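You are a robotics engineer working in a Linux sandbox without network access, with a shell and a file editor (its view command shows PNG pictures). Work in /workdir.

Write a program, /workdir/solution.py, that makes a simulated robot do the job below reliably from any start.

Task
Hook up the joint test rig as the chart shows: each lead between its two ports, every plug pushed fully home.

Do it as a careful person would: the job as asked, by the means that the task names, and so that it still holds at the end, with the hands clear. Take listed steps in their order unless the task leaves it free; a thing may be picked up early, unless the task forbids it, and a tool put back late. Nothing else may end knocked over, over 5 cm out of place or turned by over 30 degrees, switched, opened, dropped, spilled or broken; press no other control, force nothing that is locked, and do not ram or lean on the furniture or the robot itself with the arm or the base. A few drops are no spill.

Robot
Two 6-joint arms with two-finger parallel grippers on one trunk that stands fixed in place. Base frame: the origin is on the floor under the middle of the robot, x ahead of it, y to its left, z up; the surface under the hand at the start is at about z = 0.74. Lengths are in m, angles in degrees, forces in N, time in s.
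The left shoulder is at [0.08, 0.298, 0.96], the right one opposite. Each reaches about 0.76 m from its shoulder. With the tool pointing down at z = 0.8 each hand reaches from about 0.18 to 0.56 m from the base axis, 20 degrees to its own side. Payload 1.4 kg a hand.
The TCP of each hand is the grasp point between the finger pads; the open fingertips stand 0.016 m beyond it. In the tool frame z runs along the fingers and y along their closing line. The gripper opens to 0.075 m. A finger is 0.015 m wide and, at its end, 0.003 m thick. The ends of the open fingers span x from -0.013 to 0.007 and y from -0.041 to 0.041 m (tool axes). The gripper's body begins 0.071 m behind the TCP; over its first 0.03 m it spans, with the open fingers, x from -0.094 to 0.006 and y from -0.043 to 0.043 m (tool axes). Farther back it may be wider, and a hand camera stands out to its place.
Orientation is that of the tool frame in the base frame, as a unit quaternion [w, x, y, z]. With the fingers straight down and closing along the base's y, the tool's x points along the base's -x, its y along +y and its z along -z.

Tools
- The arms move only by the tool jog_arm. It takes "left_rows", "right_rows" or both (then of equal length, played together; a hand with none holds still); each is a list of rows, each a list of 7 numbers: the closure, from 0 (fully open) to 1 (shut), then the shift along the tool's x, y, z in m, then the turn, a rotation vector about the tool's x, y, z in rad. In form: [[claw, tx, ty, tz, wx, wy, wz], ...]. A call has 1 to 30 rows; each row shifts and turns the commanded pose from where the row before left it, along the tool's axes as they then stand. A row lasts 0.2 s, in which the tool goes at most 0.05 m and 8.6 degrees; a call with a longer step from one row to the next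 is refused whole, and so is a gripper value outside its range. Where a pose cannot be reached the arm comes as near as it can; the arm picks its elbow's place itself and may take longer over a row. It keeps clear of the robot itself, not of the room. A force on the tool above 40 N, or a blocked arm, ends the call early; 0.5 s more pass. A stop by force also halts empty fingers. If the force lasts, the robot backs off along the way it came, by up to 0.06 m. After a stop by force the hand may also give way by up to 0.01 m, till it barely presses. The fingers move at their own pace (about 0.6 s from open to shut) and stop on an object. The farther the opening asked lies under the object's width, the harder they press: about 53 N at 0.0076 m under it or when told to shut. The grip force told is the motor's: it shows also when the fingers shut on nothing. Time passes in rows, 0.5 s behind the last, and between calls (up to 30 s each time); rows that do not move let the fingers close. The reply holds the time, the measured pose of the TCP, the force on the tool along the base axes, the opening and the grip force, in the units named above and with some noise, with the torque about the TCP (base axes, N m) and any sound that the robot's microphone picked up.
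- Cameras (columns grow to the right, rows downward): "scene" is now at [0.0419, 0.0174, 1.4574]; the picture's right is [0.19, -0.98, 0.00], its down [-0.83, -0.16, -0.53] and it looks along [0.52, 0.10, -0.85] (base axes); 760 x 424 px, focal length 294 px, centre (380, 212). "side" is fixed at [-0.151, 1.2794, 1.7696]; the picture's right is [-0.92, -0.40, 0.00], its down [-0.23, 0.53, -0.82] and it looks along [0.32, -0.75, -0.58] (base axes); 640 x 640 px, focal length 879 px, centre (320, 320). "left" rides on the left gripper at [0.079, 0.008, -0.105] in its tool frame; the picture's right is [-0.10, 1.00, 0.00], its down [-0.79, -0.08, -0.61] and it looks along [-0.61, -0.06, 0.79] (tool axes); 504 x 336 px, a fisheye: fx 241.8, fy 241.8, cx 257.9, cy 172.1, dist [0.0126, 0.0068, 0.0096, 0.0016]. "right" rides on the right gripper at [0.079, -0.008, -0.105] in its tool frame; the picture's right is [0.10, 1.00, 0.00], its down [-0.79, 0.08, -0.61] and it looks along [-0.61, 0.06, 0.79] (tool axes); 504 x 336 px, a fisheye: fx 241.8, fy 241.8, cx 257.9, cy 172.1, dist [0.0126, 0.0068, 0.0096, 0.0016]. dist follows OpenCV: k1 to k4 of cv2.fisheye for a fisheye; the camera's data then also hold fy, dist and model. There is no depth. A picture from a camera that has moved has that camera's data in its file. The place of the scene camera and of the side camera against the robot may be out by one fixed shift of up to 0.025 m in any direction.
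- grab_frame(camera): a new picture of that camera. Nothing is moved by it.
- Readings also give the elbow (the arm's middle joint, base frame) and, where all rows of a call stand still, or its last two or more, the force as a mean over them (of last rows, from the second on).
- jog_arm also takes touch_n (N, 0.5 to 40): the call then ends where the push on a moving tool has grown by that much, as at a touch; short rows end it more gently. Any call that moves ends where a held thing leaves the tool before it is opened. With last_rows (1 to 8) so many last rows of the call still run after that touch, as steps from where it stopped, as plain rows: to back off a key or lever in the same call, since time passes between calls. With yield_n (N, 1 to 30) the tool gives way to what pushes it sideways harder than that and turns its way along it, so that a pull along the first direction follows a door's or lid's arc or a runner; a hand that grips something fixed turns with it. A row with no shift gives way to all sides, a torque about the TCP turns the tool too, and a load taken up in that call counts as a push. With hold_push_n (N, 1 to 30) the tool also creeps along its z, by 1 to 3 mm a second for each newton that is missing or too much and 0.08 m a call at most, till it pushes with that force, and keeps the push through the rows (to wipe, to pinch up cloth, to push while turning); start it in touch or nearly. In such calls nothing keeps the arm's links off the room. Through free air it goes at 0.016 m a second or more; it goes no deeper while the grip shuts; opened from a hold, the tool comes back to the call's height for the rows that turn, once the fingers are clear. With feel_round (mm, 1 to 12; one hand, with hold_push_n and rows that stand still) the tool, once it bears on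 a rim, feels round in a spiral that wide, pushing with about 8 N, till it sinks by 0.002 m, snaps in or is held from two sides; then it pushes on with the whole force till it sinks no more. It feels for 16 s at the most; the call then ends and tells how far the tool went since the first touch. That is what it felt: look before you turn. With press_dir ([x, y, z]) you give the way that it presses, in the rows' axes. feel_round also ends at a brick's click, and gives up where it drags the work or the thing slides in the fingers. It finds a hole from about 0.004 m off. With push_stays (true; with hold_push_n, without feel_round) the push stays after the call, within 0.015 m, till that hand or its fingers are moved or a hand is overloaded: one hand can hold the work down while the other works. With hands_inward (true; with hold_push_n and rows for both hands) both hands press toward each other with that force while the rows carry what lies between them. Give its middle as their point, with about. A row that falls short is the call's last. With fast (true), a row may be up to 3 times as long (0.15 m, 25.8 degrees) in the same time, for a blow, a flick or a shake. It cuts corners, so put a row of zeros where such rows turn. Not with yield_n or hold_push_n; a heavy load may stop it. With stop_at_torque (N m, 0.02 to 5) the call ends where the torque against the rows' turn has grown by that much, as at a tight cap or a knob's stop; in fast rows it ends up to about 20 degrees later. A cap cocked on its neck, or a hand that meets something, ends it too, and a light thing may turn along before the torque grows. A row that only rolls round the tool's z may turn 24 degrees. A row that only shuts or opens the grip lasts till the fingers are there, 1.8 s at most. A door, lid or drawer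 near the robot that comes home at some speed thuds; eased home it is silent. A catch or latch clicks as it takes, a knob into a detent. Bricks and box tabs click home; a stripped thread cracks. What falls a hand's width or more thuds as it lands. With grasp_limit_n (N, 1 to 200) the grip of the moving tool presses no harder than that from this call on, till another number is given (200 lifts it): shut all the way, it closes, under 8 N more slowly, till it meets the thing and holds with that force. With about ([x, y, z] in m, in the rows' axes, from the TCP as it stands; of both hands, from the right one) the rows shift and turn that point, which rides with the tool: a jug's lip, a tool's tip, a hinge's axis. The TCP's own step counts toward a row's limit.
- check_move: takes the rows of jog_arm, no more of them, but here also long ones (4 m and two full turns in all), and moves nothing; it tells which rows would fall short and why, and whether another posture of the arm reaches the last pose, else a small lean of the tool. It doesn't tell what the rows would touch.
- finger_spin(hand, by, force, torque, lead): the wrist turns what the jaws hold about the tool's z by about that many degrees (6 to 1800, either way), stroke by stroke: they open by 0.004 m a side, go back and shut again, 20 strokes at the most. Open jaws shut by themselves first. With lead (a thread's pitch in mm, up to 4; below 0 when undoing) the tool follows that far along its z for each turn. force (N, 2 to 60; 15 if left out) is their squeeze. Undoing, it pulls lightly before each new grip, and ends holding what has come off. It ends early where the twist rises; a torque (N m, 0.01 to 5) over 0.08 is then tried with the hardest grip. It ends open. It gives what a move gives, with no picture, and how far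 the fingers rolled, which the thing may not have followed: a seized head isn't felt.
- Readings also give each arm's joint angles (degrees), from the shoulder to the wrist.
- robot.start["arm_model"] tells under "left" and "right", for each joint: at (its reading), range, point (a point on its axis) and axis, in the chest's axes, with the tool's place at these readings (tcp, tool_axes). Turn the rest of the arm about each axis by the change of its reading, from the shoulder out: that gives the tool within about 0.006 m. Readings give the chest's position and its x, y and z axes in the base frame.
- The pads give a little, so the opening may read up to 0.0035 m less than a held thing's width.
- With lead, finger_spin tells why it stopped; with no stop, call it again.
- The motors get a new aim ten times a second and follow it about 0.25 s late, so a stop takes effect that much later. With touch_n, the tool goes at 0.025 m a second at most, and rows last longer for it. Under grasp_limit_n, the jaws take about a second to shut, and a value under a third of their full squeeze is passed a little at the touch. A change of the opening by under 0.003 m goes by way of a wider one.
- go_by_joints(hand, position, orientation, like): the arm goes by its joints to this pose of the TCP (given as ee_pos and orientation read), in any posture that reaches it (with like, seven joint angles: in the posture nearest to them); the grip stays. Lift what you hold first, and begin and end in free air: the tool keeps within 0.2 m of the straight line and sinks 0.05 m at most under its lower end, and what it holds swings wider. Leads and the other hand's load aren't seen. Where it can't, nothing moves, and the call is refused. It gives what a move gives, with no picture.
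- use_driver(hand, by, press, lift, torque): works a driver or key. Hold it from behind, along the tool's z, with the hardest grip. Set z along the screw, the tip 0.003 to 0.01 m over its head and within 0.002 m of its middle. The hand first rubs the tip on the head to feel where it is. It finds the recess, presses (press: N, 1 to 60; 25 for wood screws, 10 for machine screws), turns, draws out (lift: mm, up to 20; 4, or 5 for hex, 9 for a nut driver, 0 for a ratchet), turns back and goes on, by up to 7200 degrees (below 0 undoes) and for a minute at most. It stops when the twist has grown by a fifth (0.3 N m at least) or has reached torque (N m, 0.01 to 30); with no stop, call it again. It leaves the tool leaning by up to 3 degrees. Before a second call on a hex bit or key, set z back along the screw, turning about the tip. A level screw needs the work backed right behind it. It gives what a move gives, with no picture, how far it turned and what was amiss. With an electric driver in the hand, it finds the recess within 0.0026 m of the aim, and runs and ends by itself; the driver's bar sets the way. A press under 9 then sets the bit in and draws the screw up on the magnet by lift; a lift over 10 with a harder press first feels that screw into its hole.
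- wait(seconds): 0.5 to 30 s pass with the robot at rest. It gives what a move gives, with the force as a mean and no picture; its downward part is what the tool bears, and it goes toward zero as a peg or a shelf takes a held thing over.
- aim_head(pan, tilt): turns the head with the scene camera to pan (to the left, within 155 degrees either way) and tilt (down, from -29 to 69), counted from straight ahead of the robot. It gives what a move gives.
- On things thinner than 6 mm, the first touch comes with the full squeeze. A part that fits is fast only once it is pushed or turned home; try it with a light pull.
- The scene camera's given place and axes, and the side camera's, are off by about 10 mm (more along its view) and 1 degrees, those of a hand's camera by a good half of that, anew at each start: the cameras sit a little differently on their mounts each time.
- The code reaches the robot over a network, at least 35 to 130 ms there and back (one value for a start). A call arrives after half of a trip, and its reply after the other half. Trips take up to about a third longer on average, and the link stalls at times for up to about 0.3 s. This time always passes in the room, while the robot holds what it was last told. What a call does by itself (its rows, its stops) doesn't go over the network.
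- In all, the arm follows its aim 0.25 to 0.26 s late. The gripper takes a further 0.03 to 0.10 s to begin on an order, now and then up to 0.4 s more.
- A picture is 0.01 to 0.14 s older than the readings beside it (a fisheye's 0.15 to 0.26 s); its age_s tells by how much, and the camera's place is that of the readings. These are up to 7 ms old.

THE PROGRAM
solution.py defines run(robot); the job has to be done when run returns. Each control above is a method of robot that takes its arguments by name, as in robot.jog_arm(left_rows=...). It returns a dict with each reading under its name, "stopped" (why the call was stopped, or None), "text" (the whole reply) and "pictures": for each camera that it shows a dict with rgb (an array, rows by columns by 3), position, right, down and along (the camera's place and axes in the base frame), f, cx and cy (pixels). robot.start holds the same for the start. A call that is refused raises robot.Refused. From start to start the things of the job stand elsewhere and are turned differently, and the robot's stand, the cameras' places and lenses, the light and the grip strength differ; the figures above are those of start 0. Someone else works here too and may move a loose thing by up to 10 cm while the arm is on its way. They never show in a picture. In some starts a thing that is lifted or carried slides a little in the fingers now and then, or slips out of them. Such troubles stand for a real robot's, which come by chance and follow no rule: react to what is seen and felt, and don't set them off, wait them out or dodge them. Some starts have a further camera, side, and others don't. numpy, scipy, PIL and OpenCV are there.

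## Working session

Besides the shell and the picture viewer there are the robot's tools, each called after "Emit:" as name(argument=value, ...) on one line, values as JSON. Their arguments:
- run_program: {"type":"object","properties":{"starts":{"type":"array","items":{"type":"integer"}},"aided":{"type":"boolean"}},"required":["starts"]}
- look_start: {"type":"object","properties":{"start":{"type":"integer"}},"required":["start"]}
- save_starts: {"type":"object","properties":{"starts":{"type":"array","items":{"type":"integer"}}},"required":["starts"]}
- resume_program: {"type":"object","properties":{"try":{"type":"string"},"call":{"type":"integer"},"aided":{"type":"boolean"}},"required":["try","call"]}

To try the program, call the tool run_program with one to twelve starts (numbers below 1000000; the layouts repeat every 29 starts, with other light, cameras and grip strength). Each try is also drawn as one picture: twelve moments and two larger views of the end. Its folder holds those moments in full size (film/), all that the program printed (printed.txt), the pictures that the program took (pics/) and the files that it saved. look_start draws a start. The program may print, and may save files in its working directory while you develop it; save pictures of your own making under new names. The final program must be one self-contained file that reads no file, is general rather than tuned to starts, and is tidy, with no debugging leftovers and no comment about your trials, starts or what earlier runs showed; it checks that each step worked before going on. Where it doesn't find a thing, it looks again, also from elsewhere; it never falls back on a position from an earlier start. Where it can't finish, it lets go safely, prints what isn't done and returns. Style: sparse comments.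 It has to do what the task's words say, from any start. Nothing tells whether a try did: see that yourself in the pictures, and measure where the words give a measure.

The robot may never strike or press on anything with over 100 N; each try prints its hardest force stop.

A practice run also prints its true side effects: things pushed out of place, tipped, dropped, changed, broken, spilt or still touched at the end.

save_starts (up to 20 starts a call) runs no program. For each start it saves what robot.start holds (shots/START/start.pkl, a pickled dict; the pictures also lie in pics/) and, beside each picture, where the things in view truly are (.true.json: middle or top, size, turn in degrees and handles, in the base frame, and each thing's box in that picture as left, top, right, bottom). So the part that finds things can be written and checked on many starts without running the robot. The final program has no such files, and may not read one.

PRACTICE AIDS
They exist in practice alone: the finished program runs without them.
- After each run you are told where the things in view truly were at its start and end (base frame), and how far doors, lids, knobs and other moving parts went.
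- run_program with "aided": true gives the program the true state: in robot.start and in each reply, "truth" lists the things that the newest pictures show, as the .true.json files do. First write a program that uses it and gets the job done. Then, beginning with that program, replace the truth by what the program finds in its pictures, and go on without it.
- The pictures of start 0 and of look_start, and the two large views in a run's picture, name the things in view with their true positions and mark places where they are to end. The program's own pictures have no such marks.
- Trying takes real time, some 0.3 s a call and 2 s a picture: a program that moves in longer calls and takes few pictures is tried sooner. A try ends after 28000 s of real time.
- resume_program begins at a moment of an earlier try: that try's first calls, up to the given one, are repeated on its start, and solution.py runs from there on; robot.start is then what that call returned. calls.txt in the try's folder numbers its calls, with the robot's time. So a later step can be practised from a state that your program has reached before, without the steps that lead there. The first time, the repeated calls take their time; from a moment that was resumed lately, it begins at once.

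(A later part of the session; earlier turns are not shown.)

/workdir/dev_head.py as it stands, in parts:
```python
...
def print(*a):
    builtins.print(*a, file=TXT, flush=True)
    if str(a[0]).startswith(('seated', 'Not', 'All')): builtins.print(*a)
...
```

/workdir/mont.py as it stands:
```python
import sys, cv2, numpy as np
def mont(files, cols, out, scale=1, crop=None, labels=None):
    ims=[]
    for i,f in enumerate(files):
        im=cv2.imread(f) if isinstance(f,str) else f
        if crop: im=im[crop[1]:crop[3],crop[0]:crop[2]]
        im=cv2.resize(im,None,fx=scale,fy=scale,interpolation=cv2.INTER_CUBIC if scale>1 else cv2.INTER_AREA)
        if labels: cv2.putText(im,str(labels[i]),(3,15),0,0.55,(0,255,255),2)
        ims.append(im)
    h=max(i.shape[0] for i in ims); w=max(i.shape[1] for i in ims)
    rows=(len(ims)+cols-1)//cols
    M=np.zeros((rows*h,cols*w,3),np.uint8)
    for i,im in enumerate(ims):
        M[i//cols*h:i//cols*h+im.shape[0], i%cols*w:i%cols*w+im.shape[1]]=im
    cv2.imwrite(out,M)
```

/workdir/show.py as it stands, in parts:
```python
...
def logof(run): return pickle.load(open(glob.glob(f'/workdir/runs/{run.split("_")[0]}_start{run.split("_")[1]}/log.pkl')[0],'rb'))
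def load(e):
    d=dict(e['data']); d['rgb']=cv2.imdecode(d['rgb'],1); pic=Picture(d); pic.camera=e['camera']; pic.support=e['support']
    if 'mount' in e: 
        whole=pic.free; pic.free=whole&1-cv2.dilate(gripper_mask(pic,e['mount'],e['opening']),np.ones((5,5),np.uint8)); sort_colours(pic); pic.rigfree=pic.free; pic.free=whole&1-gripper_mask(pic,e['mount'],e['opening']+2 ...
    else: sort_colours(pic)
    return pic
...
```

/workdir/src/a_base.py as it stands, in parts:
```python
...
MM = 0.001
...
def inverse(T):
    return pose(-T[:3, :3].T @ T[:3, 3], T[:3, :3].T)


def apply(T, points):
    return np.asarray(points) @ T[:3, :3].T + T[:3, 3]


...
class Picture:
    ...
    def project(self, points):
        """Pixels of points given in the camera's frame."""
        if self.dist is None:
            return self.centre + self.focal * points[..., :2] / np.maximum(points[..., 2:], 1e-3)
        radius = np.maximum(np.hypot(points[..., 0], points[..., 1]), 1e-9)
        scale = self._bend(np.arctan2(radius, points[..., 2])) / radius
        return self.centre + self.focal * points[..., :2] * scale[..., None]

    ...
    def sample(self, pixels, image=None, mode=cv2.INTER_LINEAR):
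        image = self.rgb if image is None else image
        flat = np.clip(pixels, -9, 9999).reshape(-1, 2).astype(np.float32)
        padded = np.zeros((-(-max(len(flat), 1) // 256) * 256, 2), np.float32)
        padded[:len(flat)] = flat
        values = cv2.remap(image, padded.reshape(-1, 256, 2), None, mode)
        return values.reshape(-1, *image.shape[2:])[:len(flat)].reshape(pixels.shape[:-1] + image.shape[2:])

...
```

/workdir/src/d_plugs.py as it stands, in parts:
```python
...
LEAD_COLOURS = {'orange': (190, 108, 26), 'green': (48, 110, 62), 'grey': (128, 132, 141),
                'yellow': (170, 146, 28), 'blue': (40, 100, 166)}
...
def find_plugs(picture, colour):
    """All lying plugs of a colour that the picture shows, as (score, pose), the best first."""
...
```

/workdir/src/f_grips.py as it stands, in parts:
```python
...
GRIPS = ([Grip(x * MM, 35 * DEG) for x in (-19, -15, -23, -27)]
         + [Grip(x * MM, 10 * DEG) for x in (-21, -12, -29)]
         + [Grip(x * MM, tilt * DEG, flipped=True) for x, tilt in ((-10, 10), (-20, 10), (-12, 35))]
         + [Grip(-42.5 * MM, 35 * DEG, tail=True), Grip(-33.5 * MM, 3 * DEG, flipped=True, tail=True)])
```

```bash
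cd /workdir && cat src/g_job.py
```

```text
# ---------------------------------------------------------------- the job

PUSH_WAY = np.array([1, 0, -0.2])
ENTRY_OFFSETS = np.array([(0, 0, 0), (0, 0, 0), (0, 0, -1.5), (0, 0, 1.5), (0, 1.5, 0), (0, -1.5, 0)]) * MM
UNSEEN = np.diag([5 * MM, 5 * MM, 1.3 * MM, 4 * DEG, 5 * DEG, 10 * DEG]) ** 2


def raised(T, height):
    return pose((0, 0, height)) @ T


def lying(middle, yaw):
    return flat_pose(*middle, yaw) @ pose((BODY_LENGTH / 2, 0, 0))


def levelled(plug):
    return lying(body_middle(plug), yaw_of(plug))


def ramp(value, start, end):
    return np.clip((value - start) / (end - start), 0, 1)


class Plug:
    def __init__(self, colour, place):
        self.colour, self.pose = colour, place
        self.covariance = UNSEEN
        self.anchored = True

    @property
    def middle(self):
        return body_middle(self.pose)

    def is_near(self, other, distance):
        return self.colour == other.colour and np.linalg.norm((self.middle - other.middle)[:2]) < distance


class Moved(Trouble):
    """The plug does not lie as the plan assumed."""


class Job:
    def __init__(self, robot):
        self.robot = robot
        self.arms = [Arm(robot, 'left'), Arm(robot, 'right')]
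        self.seated = set()
        self.failures, self.sighted = [], []
        self.head = self.scene = None
        self.loose = []

    # ------------------------------------------------------------ looking

    def locate_rig(self):
        for arm in self.arms:
            arm.park()
        for pan, tilt in ((0, 55), (0, 48), (12, 60), (-12, 52)):
            self.robot.aim_head(pan=pan, tilt=tilt)
            picture = Picture(self.robot.grab_frame(camera='scene')['pictures']['scene'])
            rig = find_rig(picture)
            if rig is not None:
                break
        else:
            raise Trouble('the rig was not found')
        camera = inverse(rig) @ picture.given
        self.head = camera @ small_pose(fit_rig(picture, camera, np.diag([8 * MM] * 3 + [DEG] * 3) ** 2, np.zeros(6))[1])
        for arm in self.arms:
            arm.tracker = Tracker(arm.chain, rig)
            self.calibrate(arm)

    def calibrate(self, arm):
        """Looks at the rig from a few sides, till the hand camera has pinned it down twice."""
        arm.set_opening(40 * MM)
        good = 0
        for x, y, z, tilt in ((-0.2, 0.1, 0.13, 15), (-0.12, 0.14, 0.1, 35), (-0.17, 0.04, 0.12, 25), (-0.15, 0.2, 0.15, 10)):
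            arm.move(pose((x, y * arm.sign, z), hand_axes(0, tilt * DEG)), speed=0.22)
            good += arm.look(self.seated).support > 0
            if good == 2:
                break
        arm.move(raised(arm.tool(), 0.06))
        arm.park()
        if not good:
            raise Trouble(f'the {arm.side} hand camera does not find the rig')

    def is_seated(self, picture, colour, place):
        """Whether what looks like a lying plug is one in its port."""
        eye = picture.camera[:3, 3]
        ray = unit(body_middle(place) - eye)
        return any(np.linalg.norm(np.cross(ray, body_middle(pose(port_point(port))) - eye)) < 14 * MM
                   for port in self.seated & set(CHART[colour]))

    def survey(self):
        self.scene = Picture(self.robot.grab_frame(camera='scene')['pictures']['scene'])
        self.scene.camera = self.head
        sort_colours(self.scene)
        self.loose = []
        for colour, ports in CHART.items():
            count = len(set(ports) - self.seated)
            if count:
                found = [place for _, place in find_plugs(self.scene, colour) if not self.is_seated(self.scene, colour, place)]
                for plug in [Plug(colour, place) for place in found[:count]]:
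                    known = [p for p in self.sighted if p.is_near(plug, 10 * MM)]
                    self.loose.append(Plug(colour, known[-1].pose) if known else plug)
        note('survey', self.scene, loose=[(p.colour, p.pose) for p in self.loose])

    def refit(self, picture, plug, reaches):
        view, covariance, body, relief = fit_plug(
            picture, plug.colour, inverse(picture.camera) @ plug.pose, plug.covariance, reaches)
        note('sight', picture, plug.colour, view, body=body, relief=relief, plug=picture.camera @ view, tool=inverse(picture.camera @ view) @ picture.camera @ inverse(CUR['arm'].mount) @ inverse(CUR['grip'].tool))
        if body + 0.4 * relief < 0.5:
            return False
        plug.pose, plug.anchored = picture.camera @ view, picture.support > 0
        plug.covariance = covariance + np.diag([0.6 * MM] * 3 + [0.7 * DEG] * 3) ** 2
        return True

    def first_sight(self, arm, plug):
        """Finds the plug anew from above."""
        picture = arm.look(self.seated)
        score, place = seek_plug(picture, plug.colour, plug.middle)
        if score < 0.55:
            found = [p for _, p in find_plugs(picture, plug.colour) if not self.is_seated(picture, plug.colour, p)]
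            place = min(found, key=lambda p: np.linalg.norm(body_middle(p) - plug.middle), default=None)
            if place is None or np.linalg.norm(body_middle(place) - plug.middle) > 0.03:
                note('lost', picture, score=score)
                raise Moved('the plug is not where it was')
        plug.pose, plug.covariance = place, UNSEEN + np.diag([0, 0, 4 * MM * (picture.support == 0), 0, 0, 0]) ** 2
        if not self.refit(picture, plug, (4, 2.5, 1.5)):
            raise Trouble('the plug is not clearly seen')
        self.sighted.append(Plug(plug.colour, levelled(plug.pose)))
        return picture

    def next_sight(self, arm, plug):
        picture = arm.look(self.seated)
        if not plug.anchored:
            plug.pose = picture.camera @ inverse(picture.expected) @ plug.pose
        if not self.refit(picture, plug, (4, 2.5, 1.5)):
            plug.covariance = plug.covariance + UNSEEN / 3
            if not self.refit(picture, plug, (10, 6, 3, 1.5)):
                raise Moved('the plug was lost from sight')

    def measure_grip(self, arm, colour, held, spread):
        """The plug's pose in the hand and in the rig frame."""
        picture = arm.look(self.seated)
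        view = inverse(arm.mount) @ held
        marks = Marks()
        add_border(marks, picture, 'black', view, relief_outline(inverse(view)[:3, 3]), 3)
        if spread > 1 or len(marks.points) < 6 or np.median(np.abs(marks.errors(picture, view))) > 0.6:
            for reaches, scale in (((4, 2.5, 1.5), spread), ((10, 6, 3, 1.5), 3)):
                prior = np.diag([0.6 * MM * scale, 0.5 * MM, 0.7 * MM * scale, 0.5 * DEG, 2 * DEG * scale, 0.5 * DEG]) ** 2
                fitted, _, body, relief = fit_plug(picture, colour, view, prior, reaches)
                note('refit', picture, colour, fitted, body=body, relief=relief, change=inverse(view) @ fitted)
                if relief > 0.7 and body > 0.1 * scale:
                    break
            else:
                raise Trouble('the plug has slipped')
            view = fitted
        note('held', picture, colour, view, held=CUR['grip'].tool @ arm.mount @ view, plug=picture.camera @ view)
        return arm.mount @ view, picture.camera @ view

    # ------------------------------------------------------------ handling

    def fetch(self, arm, plug, grips):
        """Takes the plug with the best of these grips; gives the grip and the plug's pose in the hand."""
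        CUR.update(arm=arm, grip=grips[0])
        arm.set_opening(grips[0].opening)
        above = levelled(plug.pose) @ grips[0].tool
        arm.move(raised(above, 0.13), raised(above, 0.06), speed=0.2)
        picture = self.first_sight(arm, plug)
        cost, grip = min(((self.grip_cost(picture, arm, plug, grip), grip) for grip in grips), key=lambda item: item[0])
        print('  grip', GRIPS.index(grip), round(cost, 2)); CUR['grip'] = grip
        if cost == np.inf:
            raise Moved('the plug lies otherwise')

        def goal(height):
            return raised(levelled(plug.pose) @ grip.tool, height * MM + max(0, HALF_WIDTH - plug.middle[2]) * plug.anchored)

        arm.set_opening(grip.opening)
        arm.move(goal(24), speed=0.08)
        self.next_sight(arm, plug)
        for height in (17, 11, 6):
            arm.creep(goal(height))
        self.next_sight(arm, plug)
        for height in (3, 0.7, 0, 0, 0):
            arm.creep(goal(height))
            error = (inverse(levelled(plug.pose)) @ arm.tool() @ inverse(grip.tool))[:3, 3]
            print('  creep', height, error / MM)
            if height < 1 and np.all(np.abs(error) < np.array([2, 3, 1.2]) * MM):
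                break
        if error[2] > 4.5 * MM:
            raise Trouble('the fingers rest on something')
        place = pose_step(grip.tool @ inverse(arm.tool()) @ plug.pose)
        arm.grip(0)
        print('  width', arm.opening / MM)
        if not grip.widths[0] < arm.opening < grip.widths[1]:
            raise Trouble(f'the fingers shut to {arm.opening / MM:.1f} mm')
        return grip, inverse(grip.tool) @ small_pose(place * [1, 0, 1, 0, 1, 0])

    def carry(self, arm, held, goal, height):
        """Takes the held plug to goal by way of this height, clear of the rig."""
        first = arm.tool() @ held
        places = [raised(first, min(20 * MM, height - first[2, 3]))]
        for end in (levelled(first), goal):
            place = raised(end, height - end[2, 3])
            place[0, 3] = min(place[0, 3], -50 * MM)
            places.append(place)
        if min(clearance(places[0] @ inverse(held), self.seated), 0.005) < min(clearance(arm.tool(), self.seated), 0.005):
            places[0] = pose((-25 * MM, 0, 0)) @ raised(first, 3 * MM)
        arm.move(*[place @ inverse(held) for place in places + [goal]], speed=0.08)

    def lay_down(self, arm, plug, held, height):
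        place = self.choose_place(arm, plug, held)
        print('  lay down at', fmt(place))
        self.carry(arm, held, raised(place, min(20 * MM, height - HALF_WIDTH)), height)
        arm.move(raised(place, 4 * MM) @ inverse(held), speed=0.025)

    def let_go(self, arm):
        if arm.opening < 20 * MM and arm.claw > 0.9:
            arm.grip(arm.opening + 10 * MM)
        tool = arm.tool()
        arm.move(pose((-8 * MM, 0, 30 * MM)) @ tool, pose((-30 * MM, 0, max(0.17 - tool[2, 3], 0.04))) @ tool)
        arm.park()

    def push(self, arm, held, place, forces):
        """Commands that keep the held plug level at place while it pushes with each of these forces."""
        return [arm.pressing(pose(place) @ inverse(held), force * PUSH_WAY, place + (6 * MM, 0, 0)) for force in forces]

    def enter(self, arm, colour, held, port):
        """Gets the nose into the port, on a line along which the shoulder keeps turning one way."""
        radial = port_point(port) - apply(inverse(arm.tracker.rig()), arm.chain.points[0])
        angle = np.arctan2(radial[1], radial[0])
        way = np.array([1, -np.copysign(np.tan(max(0, 20 * DEG - abs(angle))), angle), 0])
        for offset in ENTRY_OFFSETS:
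            mouth = port_point(port) + offset

            def goal(depth):
                return pose(mouth + depth * MM * way - (NOSE_LENGTH, 0, 0)) @ inverse(held)

            if not 24 * DEG < np.arcsin(goal(0)[0, 2]) < 45 * DEG:
                raise Trouble('the plug sits askew in the fingers')
            arm.move(goal(-24), speed=0.05)
            for depth in (-18, -14, -10):
                arm.creep(goal(depth))
            held, _ = self.measure_grip(arm, colour, held, 1)
            for depth in (-7, -4, -2):
                arm.creep(goal(depth))
            print('  before', ((arm.tool() @ held)[:3, 3] - port_point(port)) / MM)
            arm.creep(goal(2), 0.5)
            print('  land', ((arm.tool() @ held)[:3, 3] - port_point(port)) / MM)
            arm.play([q + arm.lag for q in self.push(arm, held, mouth - (8 * MM, 0, 0), (1, 2, 3, 4, 5))])
            arm.shake(self.push(arm, held, mouth - (6 * MM, 0, 0), (5, 6, 7, 7, 7)))
            pushed, place = self.measure_grip(arm, colour, held, 1)
            if place[0, 3] > -8.3 * MM:
                return pushed
            arm.play(self.push(arm, held, mouth - (15 * MM, 0, 0), (4, 2, 0, -1, -1, 0)))
            ray = unit(inverse(arm.mount)[:3, :3].T @ (inverse(arm.mount) @ pushed)[:3, 3])
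            held = pose(-np.clip(place[0, 3] + NOSE_LENGTH - 0.3 * MM, -3 * MM, 3 * MM) * ray) @ pushed
        raise Trouble('the plug does not enter')

    def push_home(self, arm, colour, held, port):
        home = port_point(port) - (1.5 * MM, 0, 0)
        arm.heard = ''
        for most in (21, 25, 30):
            arm.play(self.push(arm, held, home, np.r_[np.linspace(8, most, 5), [most] * 5, np.linspace(most, 0, 7)]))
            print('  push', most, arm.heard)
            if 'snap' in arm.heard:
                break
        arm.play(self.push(arm, held, home, (-2, -4, -5, -5, -5, -5)))
        depth = self.measure_grip(arm, colour, held, 1)[1][0, 3]
        if depth < (-5.5 if 'snap' in arm.heard else -2) * MM:
            arm.play(self.push(arm, held, home - (20 * MM, 0, 0), (-5, -5, -3, 0)))
            raise Trouble('the plug did not latch')
        self.seated.add(port)
        arm.play(self.push(arm, held, home, (0, 4, 8, 12, 12, 12, 8, 4, 0)))

    def handle(self, arm, plug, grips, port):
        """Puts a plug into its port, or with no port given, lays it where it can be taken better."""
        grip, held = self.fetch(arm, plug, grips)
        if port is None:
            self.lay_down(arm, plug, held, (18 if grip.tail else 40) * MM)
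            return
        try:
            held, _ = self.measure_grip(arm, plug.colour, held, 2)
            height = np.interp(abs(plug.pose[1, 3] - PORTS[port]), (0.03, 0.12), (0.06, 0.1))
            self.carry(arm, held, pose(port_point(port) - (40 * MM, 0, 0)), height)
            held, _ = self.measure_grip(arm, plug.colour, held, 1)
            held = self.enter(arm, plug.colour, held, port)
            self.push_home(arm, plug.colour, held, port)
        except Trouble as trouble:
            if port not in self.seated and arm.opening > 2 * MM:
                print('  giving up:', trouble)
                if (arm.tool() @ held)[0, 3] > -25 * MM:
                    arm.move(pose((-25 * MM, 0, 0)) @ arm.tool(), speed=0.04)
                self.lay_down(arm, plug, held, 50 * MM)
            raise

    # ------------------------------------------------------------ planning

    def free_ports(self, colour):
        return [port for port in CHART[colour] if port not in self.seated]

    def reach_cost(self, arm, tool):
        room = clearance(tool, self.seated)
        ease = arm.ease(tool) if room > MM else -1
        return np.inf if ease < 2 * DEG else 1.5 * ramp(ease, 25 * DEG, 0) ** 2 + 2 * ramp(room, 6 * MM, 0)

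    def grip_cost(self, picture, arm, plug, grip):
        place = levelled(plug.pose)
        failed = sum(0.7 + 1.5 * (grip in grips and arm is other) for other, p, grips in self.failures if p.is_near(plug, 20 * MM))
        return grip.cost + failed + grip.clutter(picture, plug.colour, place) + self.reach_cost(arm, place @ grip.tool)

    def blocks(self, middle, port):
        """How much a plug lying here would be in the way of this port's plug and cable."""
        return ramp(abs(middle[1] - PORTS[port]), 0.035, 0.015) * np.interp(middle[0], (-0.2, -0.11, -0.07), (0.7, 1.5, 4))

    def upset_cost(self, plug, port):
        """How much taking this plug to this port would disturb the other loose plugs."""
        cost = 0
        low, high = sorted((plug.middle[1], PORTS[port]))
        for other in self.loose:
            if other is not plug:
                x, y, _ = other.middle
                cost += self.blocks(other.middle, port)
                if other.colour == plug.colour:
                    cost += 15 * max(0, np.hypot(x + 0.03, y - PORTS[port]) - 0.19) + 1.5 * (low < y < high)
                else:
                    cost += (low < y < high) * np.interp(x, (-0.16, -0.08), (0.9, 0.3))
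        return cost

    def choose(self):
        """The next step, as (arm, plug, grips, port)."""
        straight = [grip for grip in GRIPS if grip.inserts]
        steps = []
        for plug in self.loose:
            own = np.inf
            for arm in self.arms:
                ports = {port: self.reach_cost(arm, pose(port_point(port)) @ GRIPS[0].tool) for port in self.free_ports(plug.colour)}
                if min(ports.values()) < np.inf:
                    taking = min(self.grip_cost(self.scene, arm, plug, grip) for grip in straight)
                    own = min(own, taking)
                    steps += [(taking + cost + self.upset_cost(plug, port), arm, plug, straight, port) for port, cost in ports.items()]
            others = set(PORTS) - self.seated - set(CHART[plug.colour])
            if own > 2.5 or any(self.blocks(plug.middle, port) > 2.5 for port in others):
                for arm in self.arms:
                    costs = [self.grip_cost(self.scene, arm, plug, grip) for grip in GRIPS]
                    grip = GRIPS[int(np.argmin(costs))]
                    alike = [g for g in GRIPS if g.tail == grip.tail and np.allclose(g.tool[:3, :3], grip.tool[:3, :3])]
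                    steps.append((3 + min(costs), arm, plug, sorted(alike, key=lambda g: g is not grip), None))
        best = min(steps, key=lambda step: step[0], default=[np.inf])
        print('  options', sorted((round(s[0], 1), s[1].side[0], s[2].colour, s[4]) for s in steps if s[0] < np.inf and s[4])[:5], 'best', round(best[0], 1))
        return best[1:] if best[0] < np.inf else None

    def choose_place(self, arm, plug, held):
        """Where to lay the held plug so that it can next be taken straight to a port."""
        here = body_middle(arm.tool() @ held)
        ports = self.free_ports(plug.colour)
        others = [p for p in self.loose if p is not plug]
        patch = np.array(list(itertools.product(np.arange(-40, 25, 5), np.arange(-20, 21, 5), [5]))) * MM
        clutter = np.max([self.scene.maps[name] for name in LEAD_COLOURS if name != plug.colour], axis=0)
        places = []
        for x, y in itertools.product((-0.075, -0.1, -0.125), np.arange(-0.3, 0.33, 0.011)):
            middle = np.array([x, y, HALF_WIDTH])
            cost = 6 * min(abs(y - PORTS[port]) for port in ports) + 5 * np.linalg.norm((middle - here)[:2])
            cost += 8 * self.scene.sample(self.scene.project(apply(inverse(self.head), middle + patch)), clutter).mean()
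            cost += sum(self.blocks(middle, port) * (1 if port in self.seated else 0.2) for port in set(PORTS) - set(ports))
            cost += 2 * ramp(np.linalg.norm((middle - plug.middle)[:2]), 0.04, 0.02)
            for other in others:
                distance = np.linalg.norm(middle - other.middle)
                cost += 4 * ramp(distance, 0.06, 0.03) + 15 * max(0, distance - 0.19) * (other.colour == plug.colour)
            places += [(cost + abs(yaw) / 30, lying(middle, yaw * DEG)) for yaw in (0, 30, -30, 60, -60, 90, -90)]
        best = (np.inf, lying((min(here[0], -0.07), here[1], HALF_WIDTH), yaw_of(arm.tool() @ held)))
        takers = [a for a in self.arms if any(a.ease(pose(port_point(port)) @ GRIPS[0].tool) > 2 * DEG for port in ports)]
        for cost, place in sorted(places, key=lambda item: item[0])[:500]:
            if cost > best[0]:
                break
            cost += self.reach_cost(arm, place @ inverse(held))
            if cost < best[0]:
                cost += min([6] + [self.reach_cost(taker, place @ GRIPS[0].tool) for taker in takers])
                best = min(best, (cost, place), key=lambda item: item[0])
        return best[1]

    def work(self):
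        self.locate_rig()
        for _ in range(24):
            self.survey()
            step = self.choose()
            if step is None:
                break
            arm, plug, grips, port = step
            print(arm.side, plug.colour, port, fmt(plug.pose))
            try:
                self.handle(arm, plug, grips, port)
                self.sighted = []
            except Trouble as trouble:
                print('TROUBLE', arm.side, plug.colour, port, str(trouble)[:90])
                self.failures.append((arm, plug, grips))
            self.let_go(arm)
        print('seated', len(self.seated), 'missing', set(PORTS) - self.seated)


def run(robot):
    Job(robot).work()
```

```bash
cd /workdir && cat t18.py lib.py show.py; ls; ls runs 2>/dev/null | tail
```

```text
from show import *
class R: pass
CUR={}
def fmt(T): return ''
def note(*a,**k): pass
import lib; lib.note=note; lib.CUR=CUR; lib.fmt=fmt
for run,i in (('014_0',0),('014_5',5),('014_6',6),('014_9',9),('014_16',16)):
    L=logof(run); r=R(); r.start=start(i); j=Job(r); e=L[0]
    d=dict(e['data']); d['rgb']=cv2.imdecode(d['rgb'],1)
    r.grab_frame=lambda camera: dict(pictures=dict(scene=d))
    j.head=pose((0,0,-.0015))@e['camera']; rig=Picture(d).given@inverse(j.head)
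    for a in j.arms: a.tracker=Tracker(a.chain,flat_pose(*L[1]['state'][:4]))
    t=time.time(); j.survey(); t1=time.time(); s=j.choose(); print(run,len(j.loose),s[0].side,s[1].colour,s[3],t1-t,time.time()-t1)
    for p in j.loose: print('   ',p.colour,(p.middle[:2]/MM).round(),round(yaw_of(p.pose)/DEG),np.array([[j.grip_cost(j.scene,a,p,g) for g in GRIPS] for a in j.arms]).min(0).round(1))
print(clearance(pose(port_point('X3'))@GRIPS[0].tool,{'X2','X4'}),[round(clearance(pose(port_point(p))@g.tool,set())/MM,1) for p in ('MOTOR','X1','STOP') for g in GRIPS[:4]])
import glob, pickle, json, sys, time
exec(''.join(open(f).read() for f in sorted(glob.glob('/workdir/src/*.py'))))
from mont import mont
np.set_printoptions(suppress=True, linewidth=200, precision=2)
def start(i): return pickle.load(open(f'/workdir/shots/{i}/start.pkl','rb'))
def truth(i):
    th={}
    for f in glob.glob(f'/workdir/shots/{i}/pics/*.true.json'):
        for t in json.load(open(f))['things']: th[(t['name'],tuple(t['centre']))]=t
    return list(th.values())
def canvas(pic,s=2): return cv2.resize(pic.raw[...,::-1],None,fx=s,fy=s,interpolation=cv2.INTER_CUBIC)
def dots(im,px,c,s=2,r=1):
    for p in np.atleast_2d(px):
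        if np.all(np.abs(p)<3000): cv2.circle(im,tuple(np.round(((p+.5)*s-.5)*16).astype(int).tolist()),r*16,c,-1,cv2.LINE_AA,4)
def draw_rig(im,pic,cam,s=2,taken=()):
    m=rig_marks(pic,cam,taken,2); T=inverse(cam)
    dots(im,pic.project(apply(T,rig_outline(pic,cam)[0])),(255,0,255),s)
    e=np.abs(m.errors(pic,T)); dots(im,m.pixels[e<1.2],(0,255,0),s); dots(im,m.pixels[e>=1.2],(0,0,255),s)
    dots(im,pic.project(apply(T,np.array([port_point(n) for n in PORTS]))),(255,255,0),s)
def load_pic(path):
    d=json.load(open(path[:-4]+'.json')); d={k:(np.array(v) if isinstance(v,list) else v) for k,v in d.items()}
    d['rgb']=cv2.imread(path)[...,::-1].copy(); return d
def views007(starts=(0,5,6,9,16,28)):
    for i in starts:
        log=pickle.load(open(f'/workdir/runs/007_start{i}/log.pkl','rb'))
        for k,s in enumerate(log['shots']):
            side=s[0]; pic=Picture(s[1]['pictures'][side]); op=s[2][side+'_gripper_width']
            pic.free &= 1-cv2.dilate(gripper_mask(pic,s[5],op),np.ones((5,5),np.uint8))
            pic.camera,pic.support,pic.truth,pic.rec=pose((0,0,.0032))@s[6],s[7],s[1]['truth'],s
            yield i,k,pic
def draw_plug(im,pic,plug,s=2,c=(255,0,255),cam=None):
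    T=inverse(pic.camera if cam is None else cam)@plug; p,w=plug_outline(inverse(T)[:3,3])
    dots(im,pic.project(apply(T,p)),c,s); dots(im,pic.project(apply(T,[[0,0,0],[.006,0,0],[.012,0,0]])),(0,255,255),s)
from lib import *
def logof(run): return pickle.load(open(glob.glob(f'/workdir/runs/{run.split("_")[0]}_start{run.split("_")[1]}/log.pkl')[0],'rb'))
def load(e):
    d=dict(e['data']); d['rgb']=cv2.imdecode(d['rgb'],1); pic=Picture(d); pic.camera=e['camera']; pic.support=e['support']
    if 'mount' in e: 
        whole=pic.free; pic.free=whole&1-cv2.dilate(gripper_mask(pic,e['mount'],e['opening']),np.ones((5,5),np.uint8)); sort_colours(pic); pic.rigfree=pic.free; pic.free=whole&1-gripper_mask(pic,e['mount'],e['opening']+2*MM)
    else: sort_colours(pic)
    return pic
def tile(e,k,s,marks=True):
    pic=load(e)
    if e['side']=='scene':
        s=s or 1.75; im=canvas(pic,s)
        if marks:
          for c,p in e.get('loose',[]): dots(im,pic.project(apply(inverse(pic.camera),apply(p,[[.008,0,0],[.016,0,0]]))),(255,0,255),s,2)
        u=(pic.project(apply(inverse(pic.camera),[-.13,.02,0]))*s).astype(int); im=im[max(0,u[1]-int(80*s)):u[1]+int(88*s),max(0,u[0]-int(165*s)):u[0]+int(165*s)].copy()
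    else:
        s=s or 3; im=canvas(pic,s)
        if e['view'] is not None and marks:
            draw_plug(im,pic,pic.camera@e['view'],s); m=Marks(); eye=inverse(e['view'])[:3,3]; add_border(m,pic,e['colour'],e['view'],plug_outline(eye,1.5*MM),1.5); add_border(m,pic,'black',e['view'],relief_outline(eye),1.5); dots(im,m.pixels,(0,255,0),s)
        dots(im,pic.project(apply(inverse(pic.camera),np.array([port_point(n) for n in PORTS]))),(255,255,0),s,2)
        if s>1.6:
            u=(pic.project(apply(inverse(e['mount']),[0,0,.012]))*s).astype(int); im=im[max(0,u[1]-180):u[1]+140,u[0]-160:u[0]+160].copy()
        im=im[::-1,::-1].copy()
    cv2.putText(im,f"{k} {e['tag']}",(2,15),0,.55,(255,255,0)); return im
if __name__=='__main__':
    ims=[]; s=float(sys.argv[-1]) if sys.argv[-1][0].isdigit() and '_' not in sys.argv[-1] else None; args=sys.argv[1:-1] if s else sys.argv[1:]
    for run,sel in zip(args[::2],args[1::2]):
        L=logof(run); idx=[k for k,e in enumerate(L) if e['tag']==sel] if sel.isalpha() else eval(sel)
        ims+=[tile(L[k],k,s) for k in idx]
    mont(ims,max(1,1750//ims[0].shape[1]),'v/a.png')
__pycache__
an1.py
an2.py
ba.py
dev1.py
dev2.py
dev3.py
dev4.py
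dev_collect.py
dev_head.py
geo0.py
geo1.py
geo2.py
kin.py
lib.py
mk.sh
mont.py
obs.pkl
pics
runs
shots
show.py
solution.py
src
src_v1
start0
t1.py
t10.py
t11.py
t12.py
t13.py
t14.py
t15.py
t16.py
t17.py
t18.py
t2.py
t3.py
t4.py
t5.py
t6.py
t7.py
t8.py
t9.py
v
012_start0
012_start5
013_start5
013_start6
014_start0
014_start16
014_start5
014_start6
014_start9
015_start9
```

```bash
cd /workdir && cat > t19.py <<'E'
from show import *
ims=[]
for run in ('014_0','014_5'):
    L=logof(run); e=L[0]; pic=load(e)
    s=4
    u=(pic.project(apply(inverse(pic.camera),[-.13,.02,0]))).astype(int)
    sl=(slice(u[1]-55,u[1]+55),slice(u[0]-110,u[0]+110))
    ims.append(cv2.resize(pic.raw[...,::-1][sl],None,fx=s,fy=s,interpolation=cv2.INTER_CUBIC))
    m=np.zeros(pic.raw.shape,np.float32)
    for c,col in dict(orange=(0,0,255),yellow=(0,255,0),green=(255,0,0)).items(): m+=pic.maps[c][...,None]*col
    ims.append(cv2.resize(np.clip(m,0,255).astype(np.uint8)[sl],None,fx=s,fy=s,interpolation=cv2.INTER_NEAREST))
mont(ims,2,'v/a.png')
E
python t19.py; python t18.py
```

```text
  options [(np.float64(0.5), 'l', 'grey', 'BRAKE'), (np.float64(2.1), 'l', 'grey', 'BRAKE'), (np.float64(2.3), 'r', 'yellow', 'STOP'), (np.float64(2.5), 'l', 'blue', 'X5'), (np.float64(3.2), 'l', 'green', 'X2')] best 0.5
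014_0 10 left grey BRAKE 1.8273725509643555 2.1785597801208496
    orange [-154.  -10.] 9 [1.  1.3 1.2 1.3 1.6 3.6 1.6 inf inf inf 4.5 inf]
    orange [-167.   69.] 9 [1.1 1.3 1.4 1.7 1.6 3.7 1.6 inf inf inf 4.2 inf]
    green [-118. -169.] 15 [0.  0.2 0.2 0.4 0.5 2.5 0.5 inf inf inf 1.7 inf]
    green [-125.  -91.] 15 [0.  0.2 0.2 0.4 0.5 2.3 0.5 inf inf inf 1.5 inf]
    grey [-152.  212.] 12 [0.1 0.2 0.3 0.5 0.5 0.5 0.5 inf inf inf 2.1 inf]
    grey [-169.  290.] 9 [0.1 0.3 0.3 0.5 0.6 0.6 0.6 inf inf inf 2.5 inf]
    yellow [ -56. -252.] -33 [1.1 1.7 0.9 1.2 2.1 3.6 1.1 inf inf inf 4.2 inf]
    yellow [ -98. -321.] -33 [0.8 1.4 0.8 1.5 1.8 4.2 1.  inf inf inf 4.8 inf]
    blue [-49.  75.] -33 [0.8 1.  0.9 0.9 3.  inf 2.9 inf inf inf 2.3 inf]
    blue [-92.   6.] -33 [0.2 0.4 0.4 0.6 0.7 1.  0.8 inf inf inf 2.  inf]
  options [(np.float64(1.2), 'r', 'blue', 'X5'), (np.float64(1.5), 'l', 'orange', 'X1'), (np.float64(1.6), 'l', 'blue', 'X5'), (np.float64(2.3), 'r', 'orange', 'X1'), (np.float64(2.7), 'r', 'blue', 'X5')] best 1.2
014_5 10 right blue X5 1.813112735748291 3.1089320182800293
    orange [-58. 159.] -18 [1.7 2.  1.9 2.3 inf inf inf inf inf inf 4.9 inf]
    orange [-77.  87.] -15 [1.5 1.8 1.6 1.9 2.  4.7 2.  inf inf inf 4.8 6.8]
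    green [-148. -174.] -30 [0.  0.2 0.2 0.4 0.5 2.6 0.5 inf inf inf 1.5 3.4]
    green [ -95. -113.] -33 [0.  0.2 0.2 0.4 0.5 2.1 0.5 inf 2.4 inf 1.5 3. ]
    grey [-123.  247.] 39 [0.  0.2 0.2 0.4 0.5 0.5 0.5 inf inf inf 1.7 inf]
    grey [-157.  303.] 36 [0.1 0.3 0.3 0.5 0.5 0.5 0.5 inf inf inf 1.8 inf]
    yellow [ -64. -223.] -3 [2.9 3.1 3.3 3.7 inf inf inf inf inf inf 4.8 inf]
    yellow [ -70. -303.] -6 [3.7 3.8 3.9 4.  4.1 4.4 4.1 inf inf inf 4.4 inf]
    blue [-91. -38.] 21 [0.  0.2 0.2 0.4 0.5 1.4 0.5 inf inf inf 1.6 inf]
    blue [-109.   29.] 18 [0.  0.2 0.2 0.4 0.5 1.6 0.5 inf inf inf 1.6 inf]
  options [(np.float64(1.5), 'l', 'grey', 'BRAKE'), (np.float64(3.3), 'l', 'green', 'X2'), (np.float64(3.9), 'l', 'orange', 'MOTOR'), (np.float64(3.9), 'r', 'yellow', 'STOP'), (np.float64(4.3), 'l', 'grey', 'BRAKE')] best 1.5
014_6 10 left grey BRAKE 1.860212802886963 4.02550482749939
    orange [-171.  166.] 3 [1.4 1.8 1.3 1.4 2.1 5.  1.6 inf inf inf 5.1 inf]
    orange [-137.   97.] 3 [0.7 0.9 0.9 1.2 1.1 3.  1.3 inf inf inf 3.6 inf]
    green [-58. -11.] 0 [0.  0.2 0.2 0.4 inf inf inf inf inf inf 1.6 inf]
    green [-59. -92.] -3 [0.  0.2 0.2 0.4 1.5 3.4 0.6 inf inf inf 1.6 inf]
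    grey [-124.  275.] 15 [0.  0.2 0.2 0.4 0.5 0.5 0.5 inf inf inf 1.9 inf]
    grey [-122.  188.] 6 [0.1 0.3 0.3 1.  0.5 0.5 0.6 inf inf inf 3.6 inf]
    yellow [ -66. -339.] 24 [5.5 5.1 6.1 6.6 5.3 6.  6.1 inf inf inf 8.4 inf]
    yellow [ -96. -267.] 24 [3.9 4.1 3.9 4.  4.4 4.7 4.3 inf inf inf 4.4 inf]
    blue [-54.  94.] -15 [0.2 0.4 0.4 0.5 1.5 2.9 1.5 inf inf inf 2.  inf]
    blue [-87.  38.] -9 [0.1 0.3 0.3 0.5 0.6 1.8 0.6 inf inf inf 1.7 inf]
  options [(np.float64(1.2), 'l', 'orange', 'X1'), (np.float64(2.5), 'l', 'grey', 'X3'), (np.float64(2.5), 'l', 'orange', 'MOTOR'), (np.float64(3.2), 'l', 'grey', 'X3'), (np.float64(3.4), 'l', 'yellow', 'X4')] best 1.2
014_9 10 left orange X1 1.5324652194976807 2.254751205444336
    orange [-76. 176.] 9 [1.1 1.5 1.2 1.6 inf inf 1.6 inf inf inf 4.  inf]
    orange [-58.  97.] 9 [1.2 1.3 1.3 1.4 2.4 5.1 2.5 inf inf inf 4.1 inf]
    green [-55. -88.] -21 [0.  0.2 0.2 0.4 inf inf 2.1 inf inf inf 1.7 3.9]
    green [ -81. -163.] -18 [0.  0.3 0.2 0.4 inf inf 1.  inf inf inf 1.6 inf]
    grey [-192.  221.] 12 [0.3 0.4 0.5 0.7 0.6 0.5 0.6 inf inf inf 2.7 inf]
    grey [-167.  133.] 6 [0.1 0.3 0.3 0.6 0.6 0.5 0.7 inf inf inf 3.2 inf]
    yellow [-148. -199.] 0 [2.2 2.4 2.4 2.8 2.7 3.8 2.6 inf inf inf 4.4 inf]
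    yellow [-137. -123.] 0 [1.8 2.1 2.1 2.9 2.3 3.5 2.2 inf inf inf 5.6 inf]
    blue [-127.  -27.] -33 [0.1 0.3 0.3 0.5 0.6 2.2 0.6 inf inf inf 1.9 inf]
    blue [-77.  41.] -30 [0.4 0.5 0.5 0.7 0.8 1.7 0.9 inf inf inf 2.1 inf]
  options [(np.float64(0.3), 'l', 'green', 'X2'), (np.float64(0.5), 'l', 'grey', 'BRAKE'), (np.float64(1.4), 'r', 'blue', 'X5'), (np.float64(1.6), 'l', 'blue', 'X5'), (np.float64(2.0), 'l', 'grey', 'BRAKE')] best 0.3
014_16 10 left green X2 1.5861482620239258 2.9505255222320557
    orange [-99. 139.] -30 [3.  3.2 3.3 3.4 3.1 4.6 3.2 inf inf inf 4.1 inf]
    orange [-142.   92.] -30 [2.1 2.4 2.1 2.3 2.9 4.3 2.7 inf inf inf 4.6 inf]
    green [-160.  -23.] 27 [0.  0.2 0.2 0.5 0.5 2.6 0.5 inf inf inf 2.6 inf]
    green [-125.  -95.] 24 [0.1 0.3 0.2 0.4 0.6 2.7 0.6 inf inf inf 1.7 inf]
    grey [-88. 283.] 12 [0.1 0.3 0.3 0.5 0.7 inf 0.6 inf inf inf 2.2 inf]
    grey [-72. 219.] 15 [0.  0.2 0.2 0.4 inf inf inf inf inf inf 2.  inf]
    yellow [ -53. -278.] 9 [2.8 3.  3.  3.4 3.3 3.7 3.2 inf inf inf 5.1 inf]
    yellow [ -40. -356.] 9 [2.2 2.3 2.5 3.4 2.5 4.  2.6 inf inf inf 6.7 inf]
    blue [-57. -87.] -6 [0.  0.2 0.2 0.4 2.5 inf 2.1 inf inf inf 1.7 inf]
    blue [-56.  -6.] -3 [0.  0.2 0.2 0.4 1.7 3.4 1.5 inf inf inf 1.7 inf]
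0.007574869046353579 [np.float64(4.6), np.float64(0.6), np.float64(8.6), np.float64(8.8), np.float64(7.6), np.float64(3.6), np.float64(11.6), np.float64(15.6), np.float64(7.6), np.float64(3.6), np.float64(11.6), np.float64(15.6)]
```

View /workdir/v/a.png

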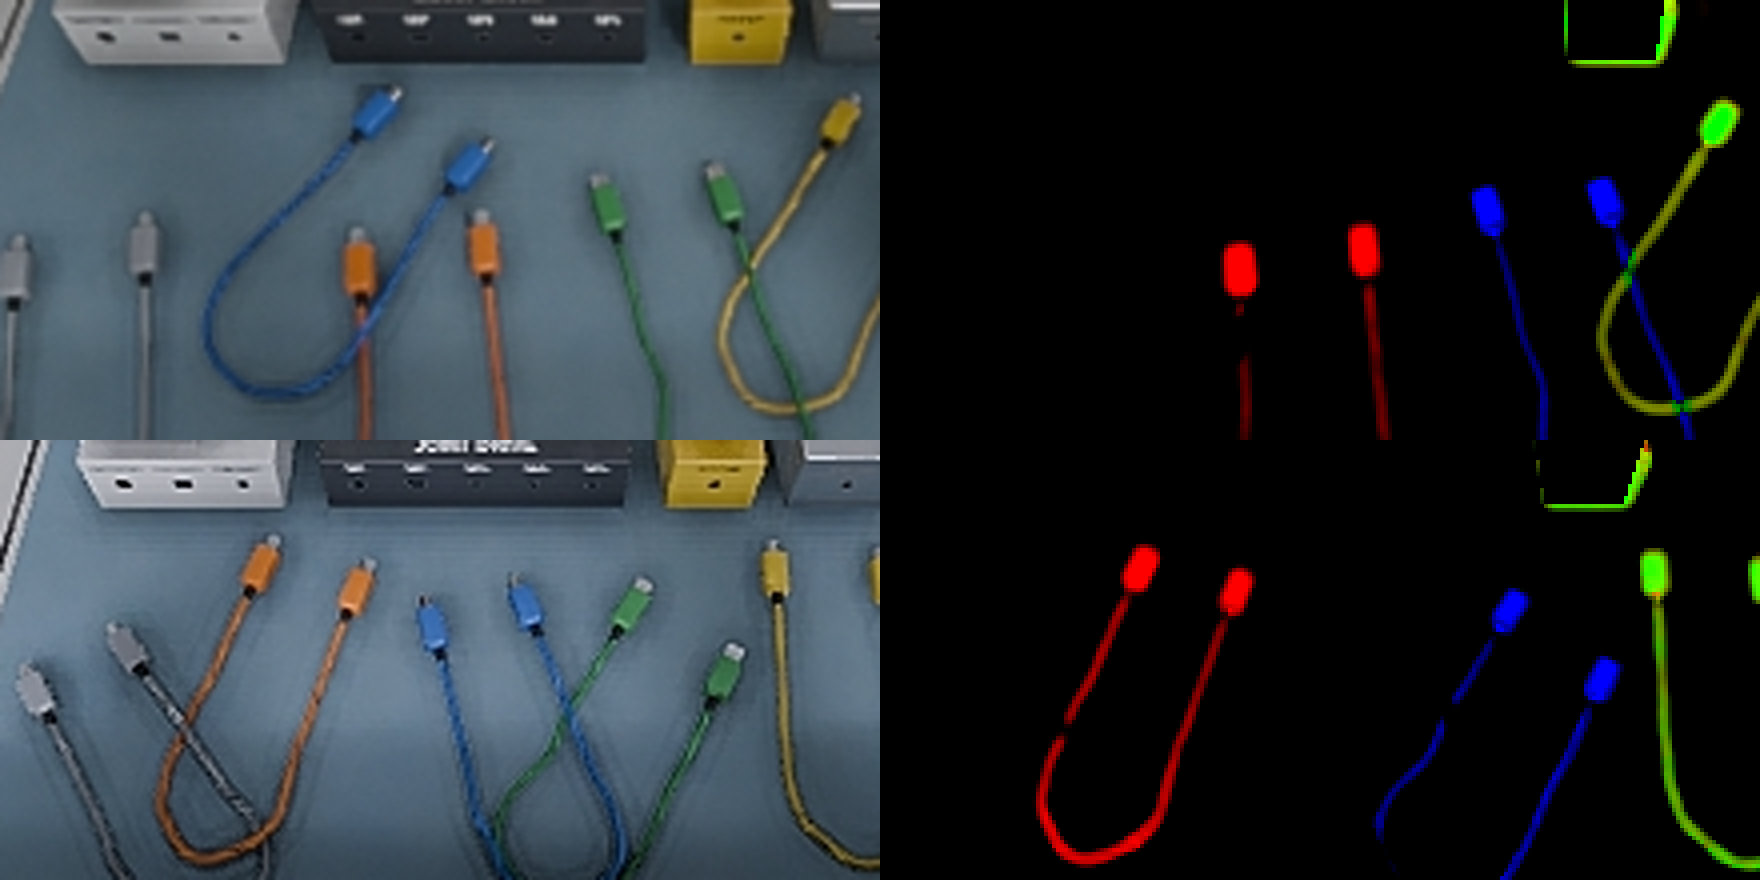

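```bash
cd /workdir && cat > t19.py <<'E'
from show import *
for run in ('014_0','014_5','014_16'):
    L=logof(run); e=L[0]; pic=load(e); g=GRIPS[0]
    for colour in ('orange','yellow'):
      for sc,plug in find_plugs(pic,colour)[:2]:
        def seen(name, ys, z):
            points = apply(plug, [[(x, y, z) for y in ys] for x in g.span])
            pixels = pic.project(apply(inverse(pic.camera), points))
            return pic.sample(pixels, pic.maps[name]).mean()
        aside = g.opening / 2 + np.array([-1, 1.5, 4]) * MM
        print(run,colour,' '.join(f"{n}: {seen(n,aside,3*MM):.2f} {seen(n,-aside,3*MM):.2f} {seen(n,np.array([-3,0,3])*MM,10*MM):.2f} |" for n in LEAD_COLOURS))
E
python t19.py
```

```text
014_0 orange orange: 0.00 0.01 1.00 | green: 0.00 0.00 0.00 | grey: 0.33 0.41 0.00 | yellow: 0.00 0.00 0.00 | blue: 0.00 0.00 0.00 |
014_0 orange orange: 0.01 0.06 1.00 | green: 0.00 0.00 0.00 | grey: 0.31 0.29 0.00 | yellow: 0.00 0.00 0.00 | blue: 0.00 0.09 0.00 |
014_0 yellow orange: 0.02 0.03 0.08 | green: 0.00 0.00 0.00 | grey: 0.12 0.12 0.00 | yellow: 0.03 0.05 0.99 | blue: 0.00 0.00 0.00 |
014_0 yellow orange: 0.01 0.02 0.07 | green: 0.00 0.00 0.00 | grey: 0.04 0.13 0.00 | yellow: 0.02 0.03 0.99 | blue: 0.00 0.00 0.00 |
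014_5 orange orange: 0.05 0.12 0.98 | green: 0.00 0.00 0.00 | grey: 0.45 0.48 0.00 | yellow: 0.00 0.00 0.00 | blue: 0.00 0.00 0.00 |
014_5 orange orange: 0.01 0.07 0.96 | green: 0.00 0.00 0.00 | grey: 0.40 0.49 0.00 | yellow: 0.00 0.00 0.00 | blue: 0.00 0.00 0.00 |
014_5 yellow orange: 0.02 0.01 0.32 | green: 0.00 0.00 0.00 | grey: 0.14 0.23 0.00 | yellow: 0.03 0.02 0.97 | blue: 0.00 0.00 0.00 |
014_5 yellow orange: 0.02 0.01 0.43 | green: 0.00 0.00 0.00 | grey: 0.12 0.17 0.00 | yellow: 0.04 0.02 0.86 | blue: 0.00 0.00 0.00 |
014_16 orange orange: 0.10 0.37 0.98 | green: 0.00 0.00 0.00 | grey: 0.51 0.37 0.00 | yellow: 0.00 0.00 0.00 | blue: 0.00 0.00 0.00 |
014_16 orange orange: 0.10 0.19 0.99 | green: 0.00 0.00 0.00 | grey: 0.38 0.45 0.00 | yellow: 0.00 0.00 0.00 | blue: 0.00 0.00 0.00 |
014_16 yellow orange: 0.05 0.05 0.28 | green: 0.00 0.00 0.00 | grey: 0.13 0.20 0.00 | yellow: 0.11 0.06 0.93 | blue: 0.00 0.00 0.00 |
014_16 yellow orange: 0.06 0.04 0.19 | green: 0.00 0.00 0.00 | grey: 0.13 0.17 0.00 | yellow: 0.15 0.07 0.94 | blue: 0.00 0.00 0.00 |
```

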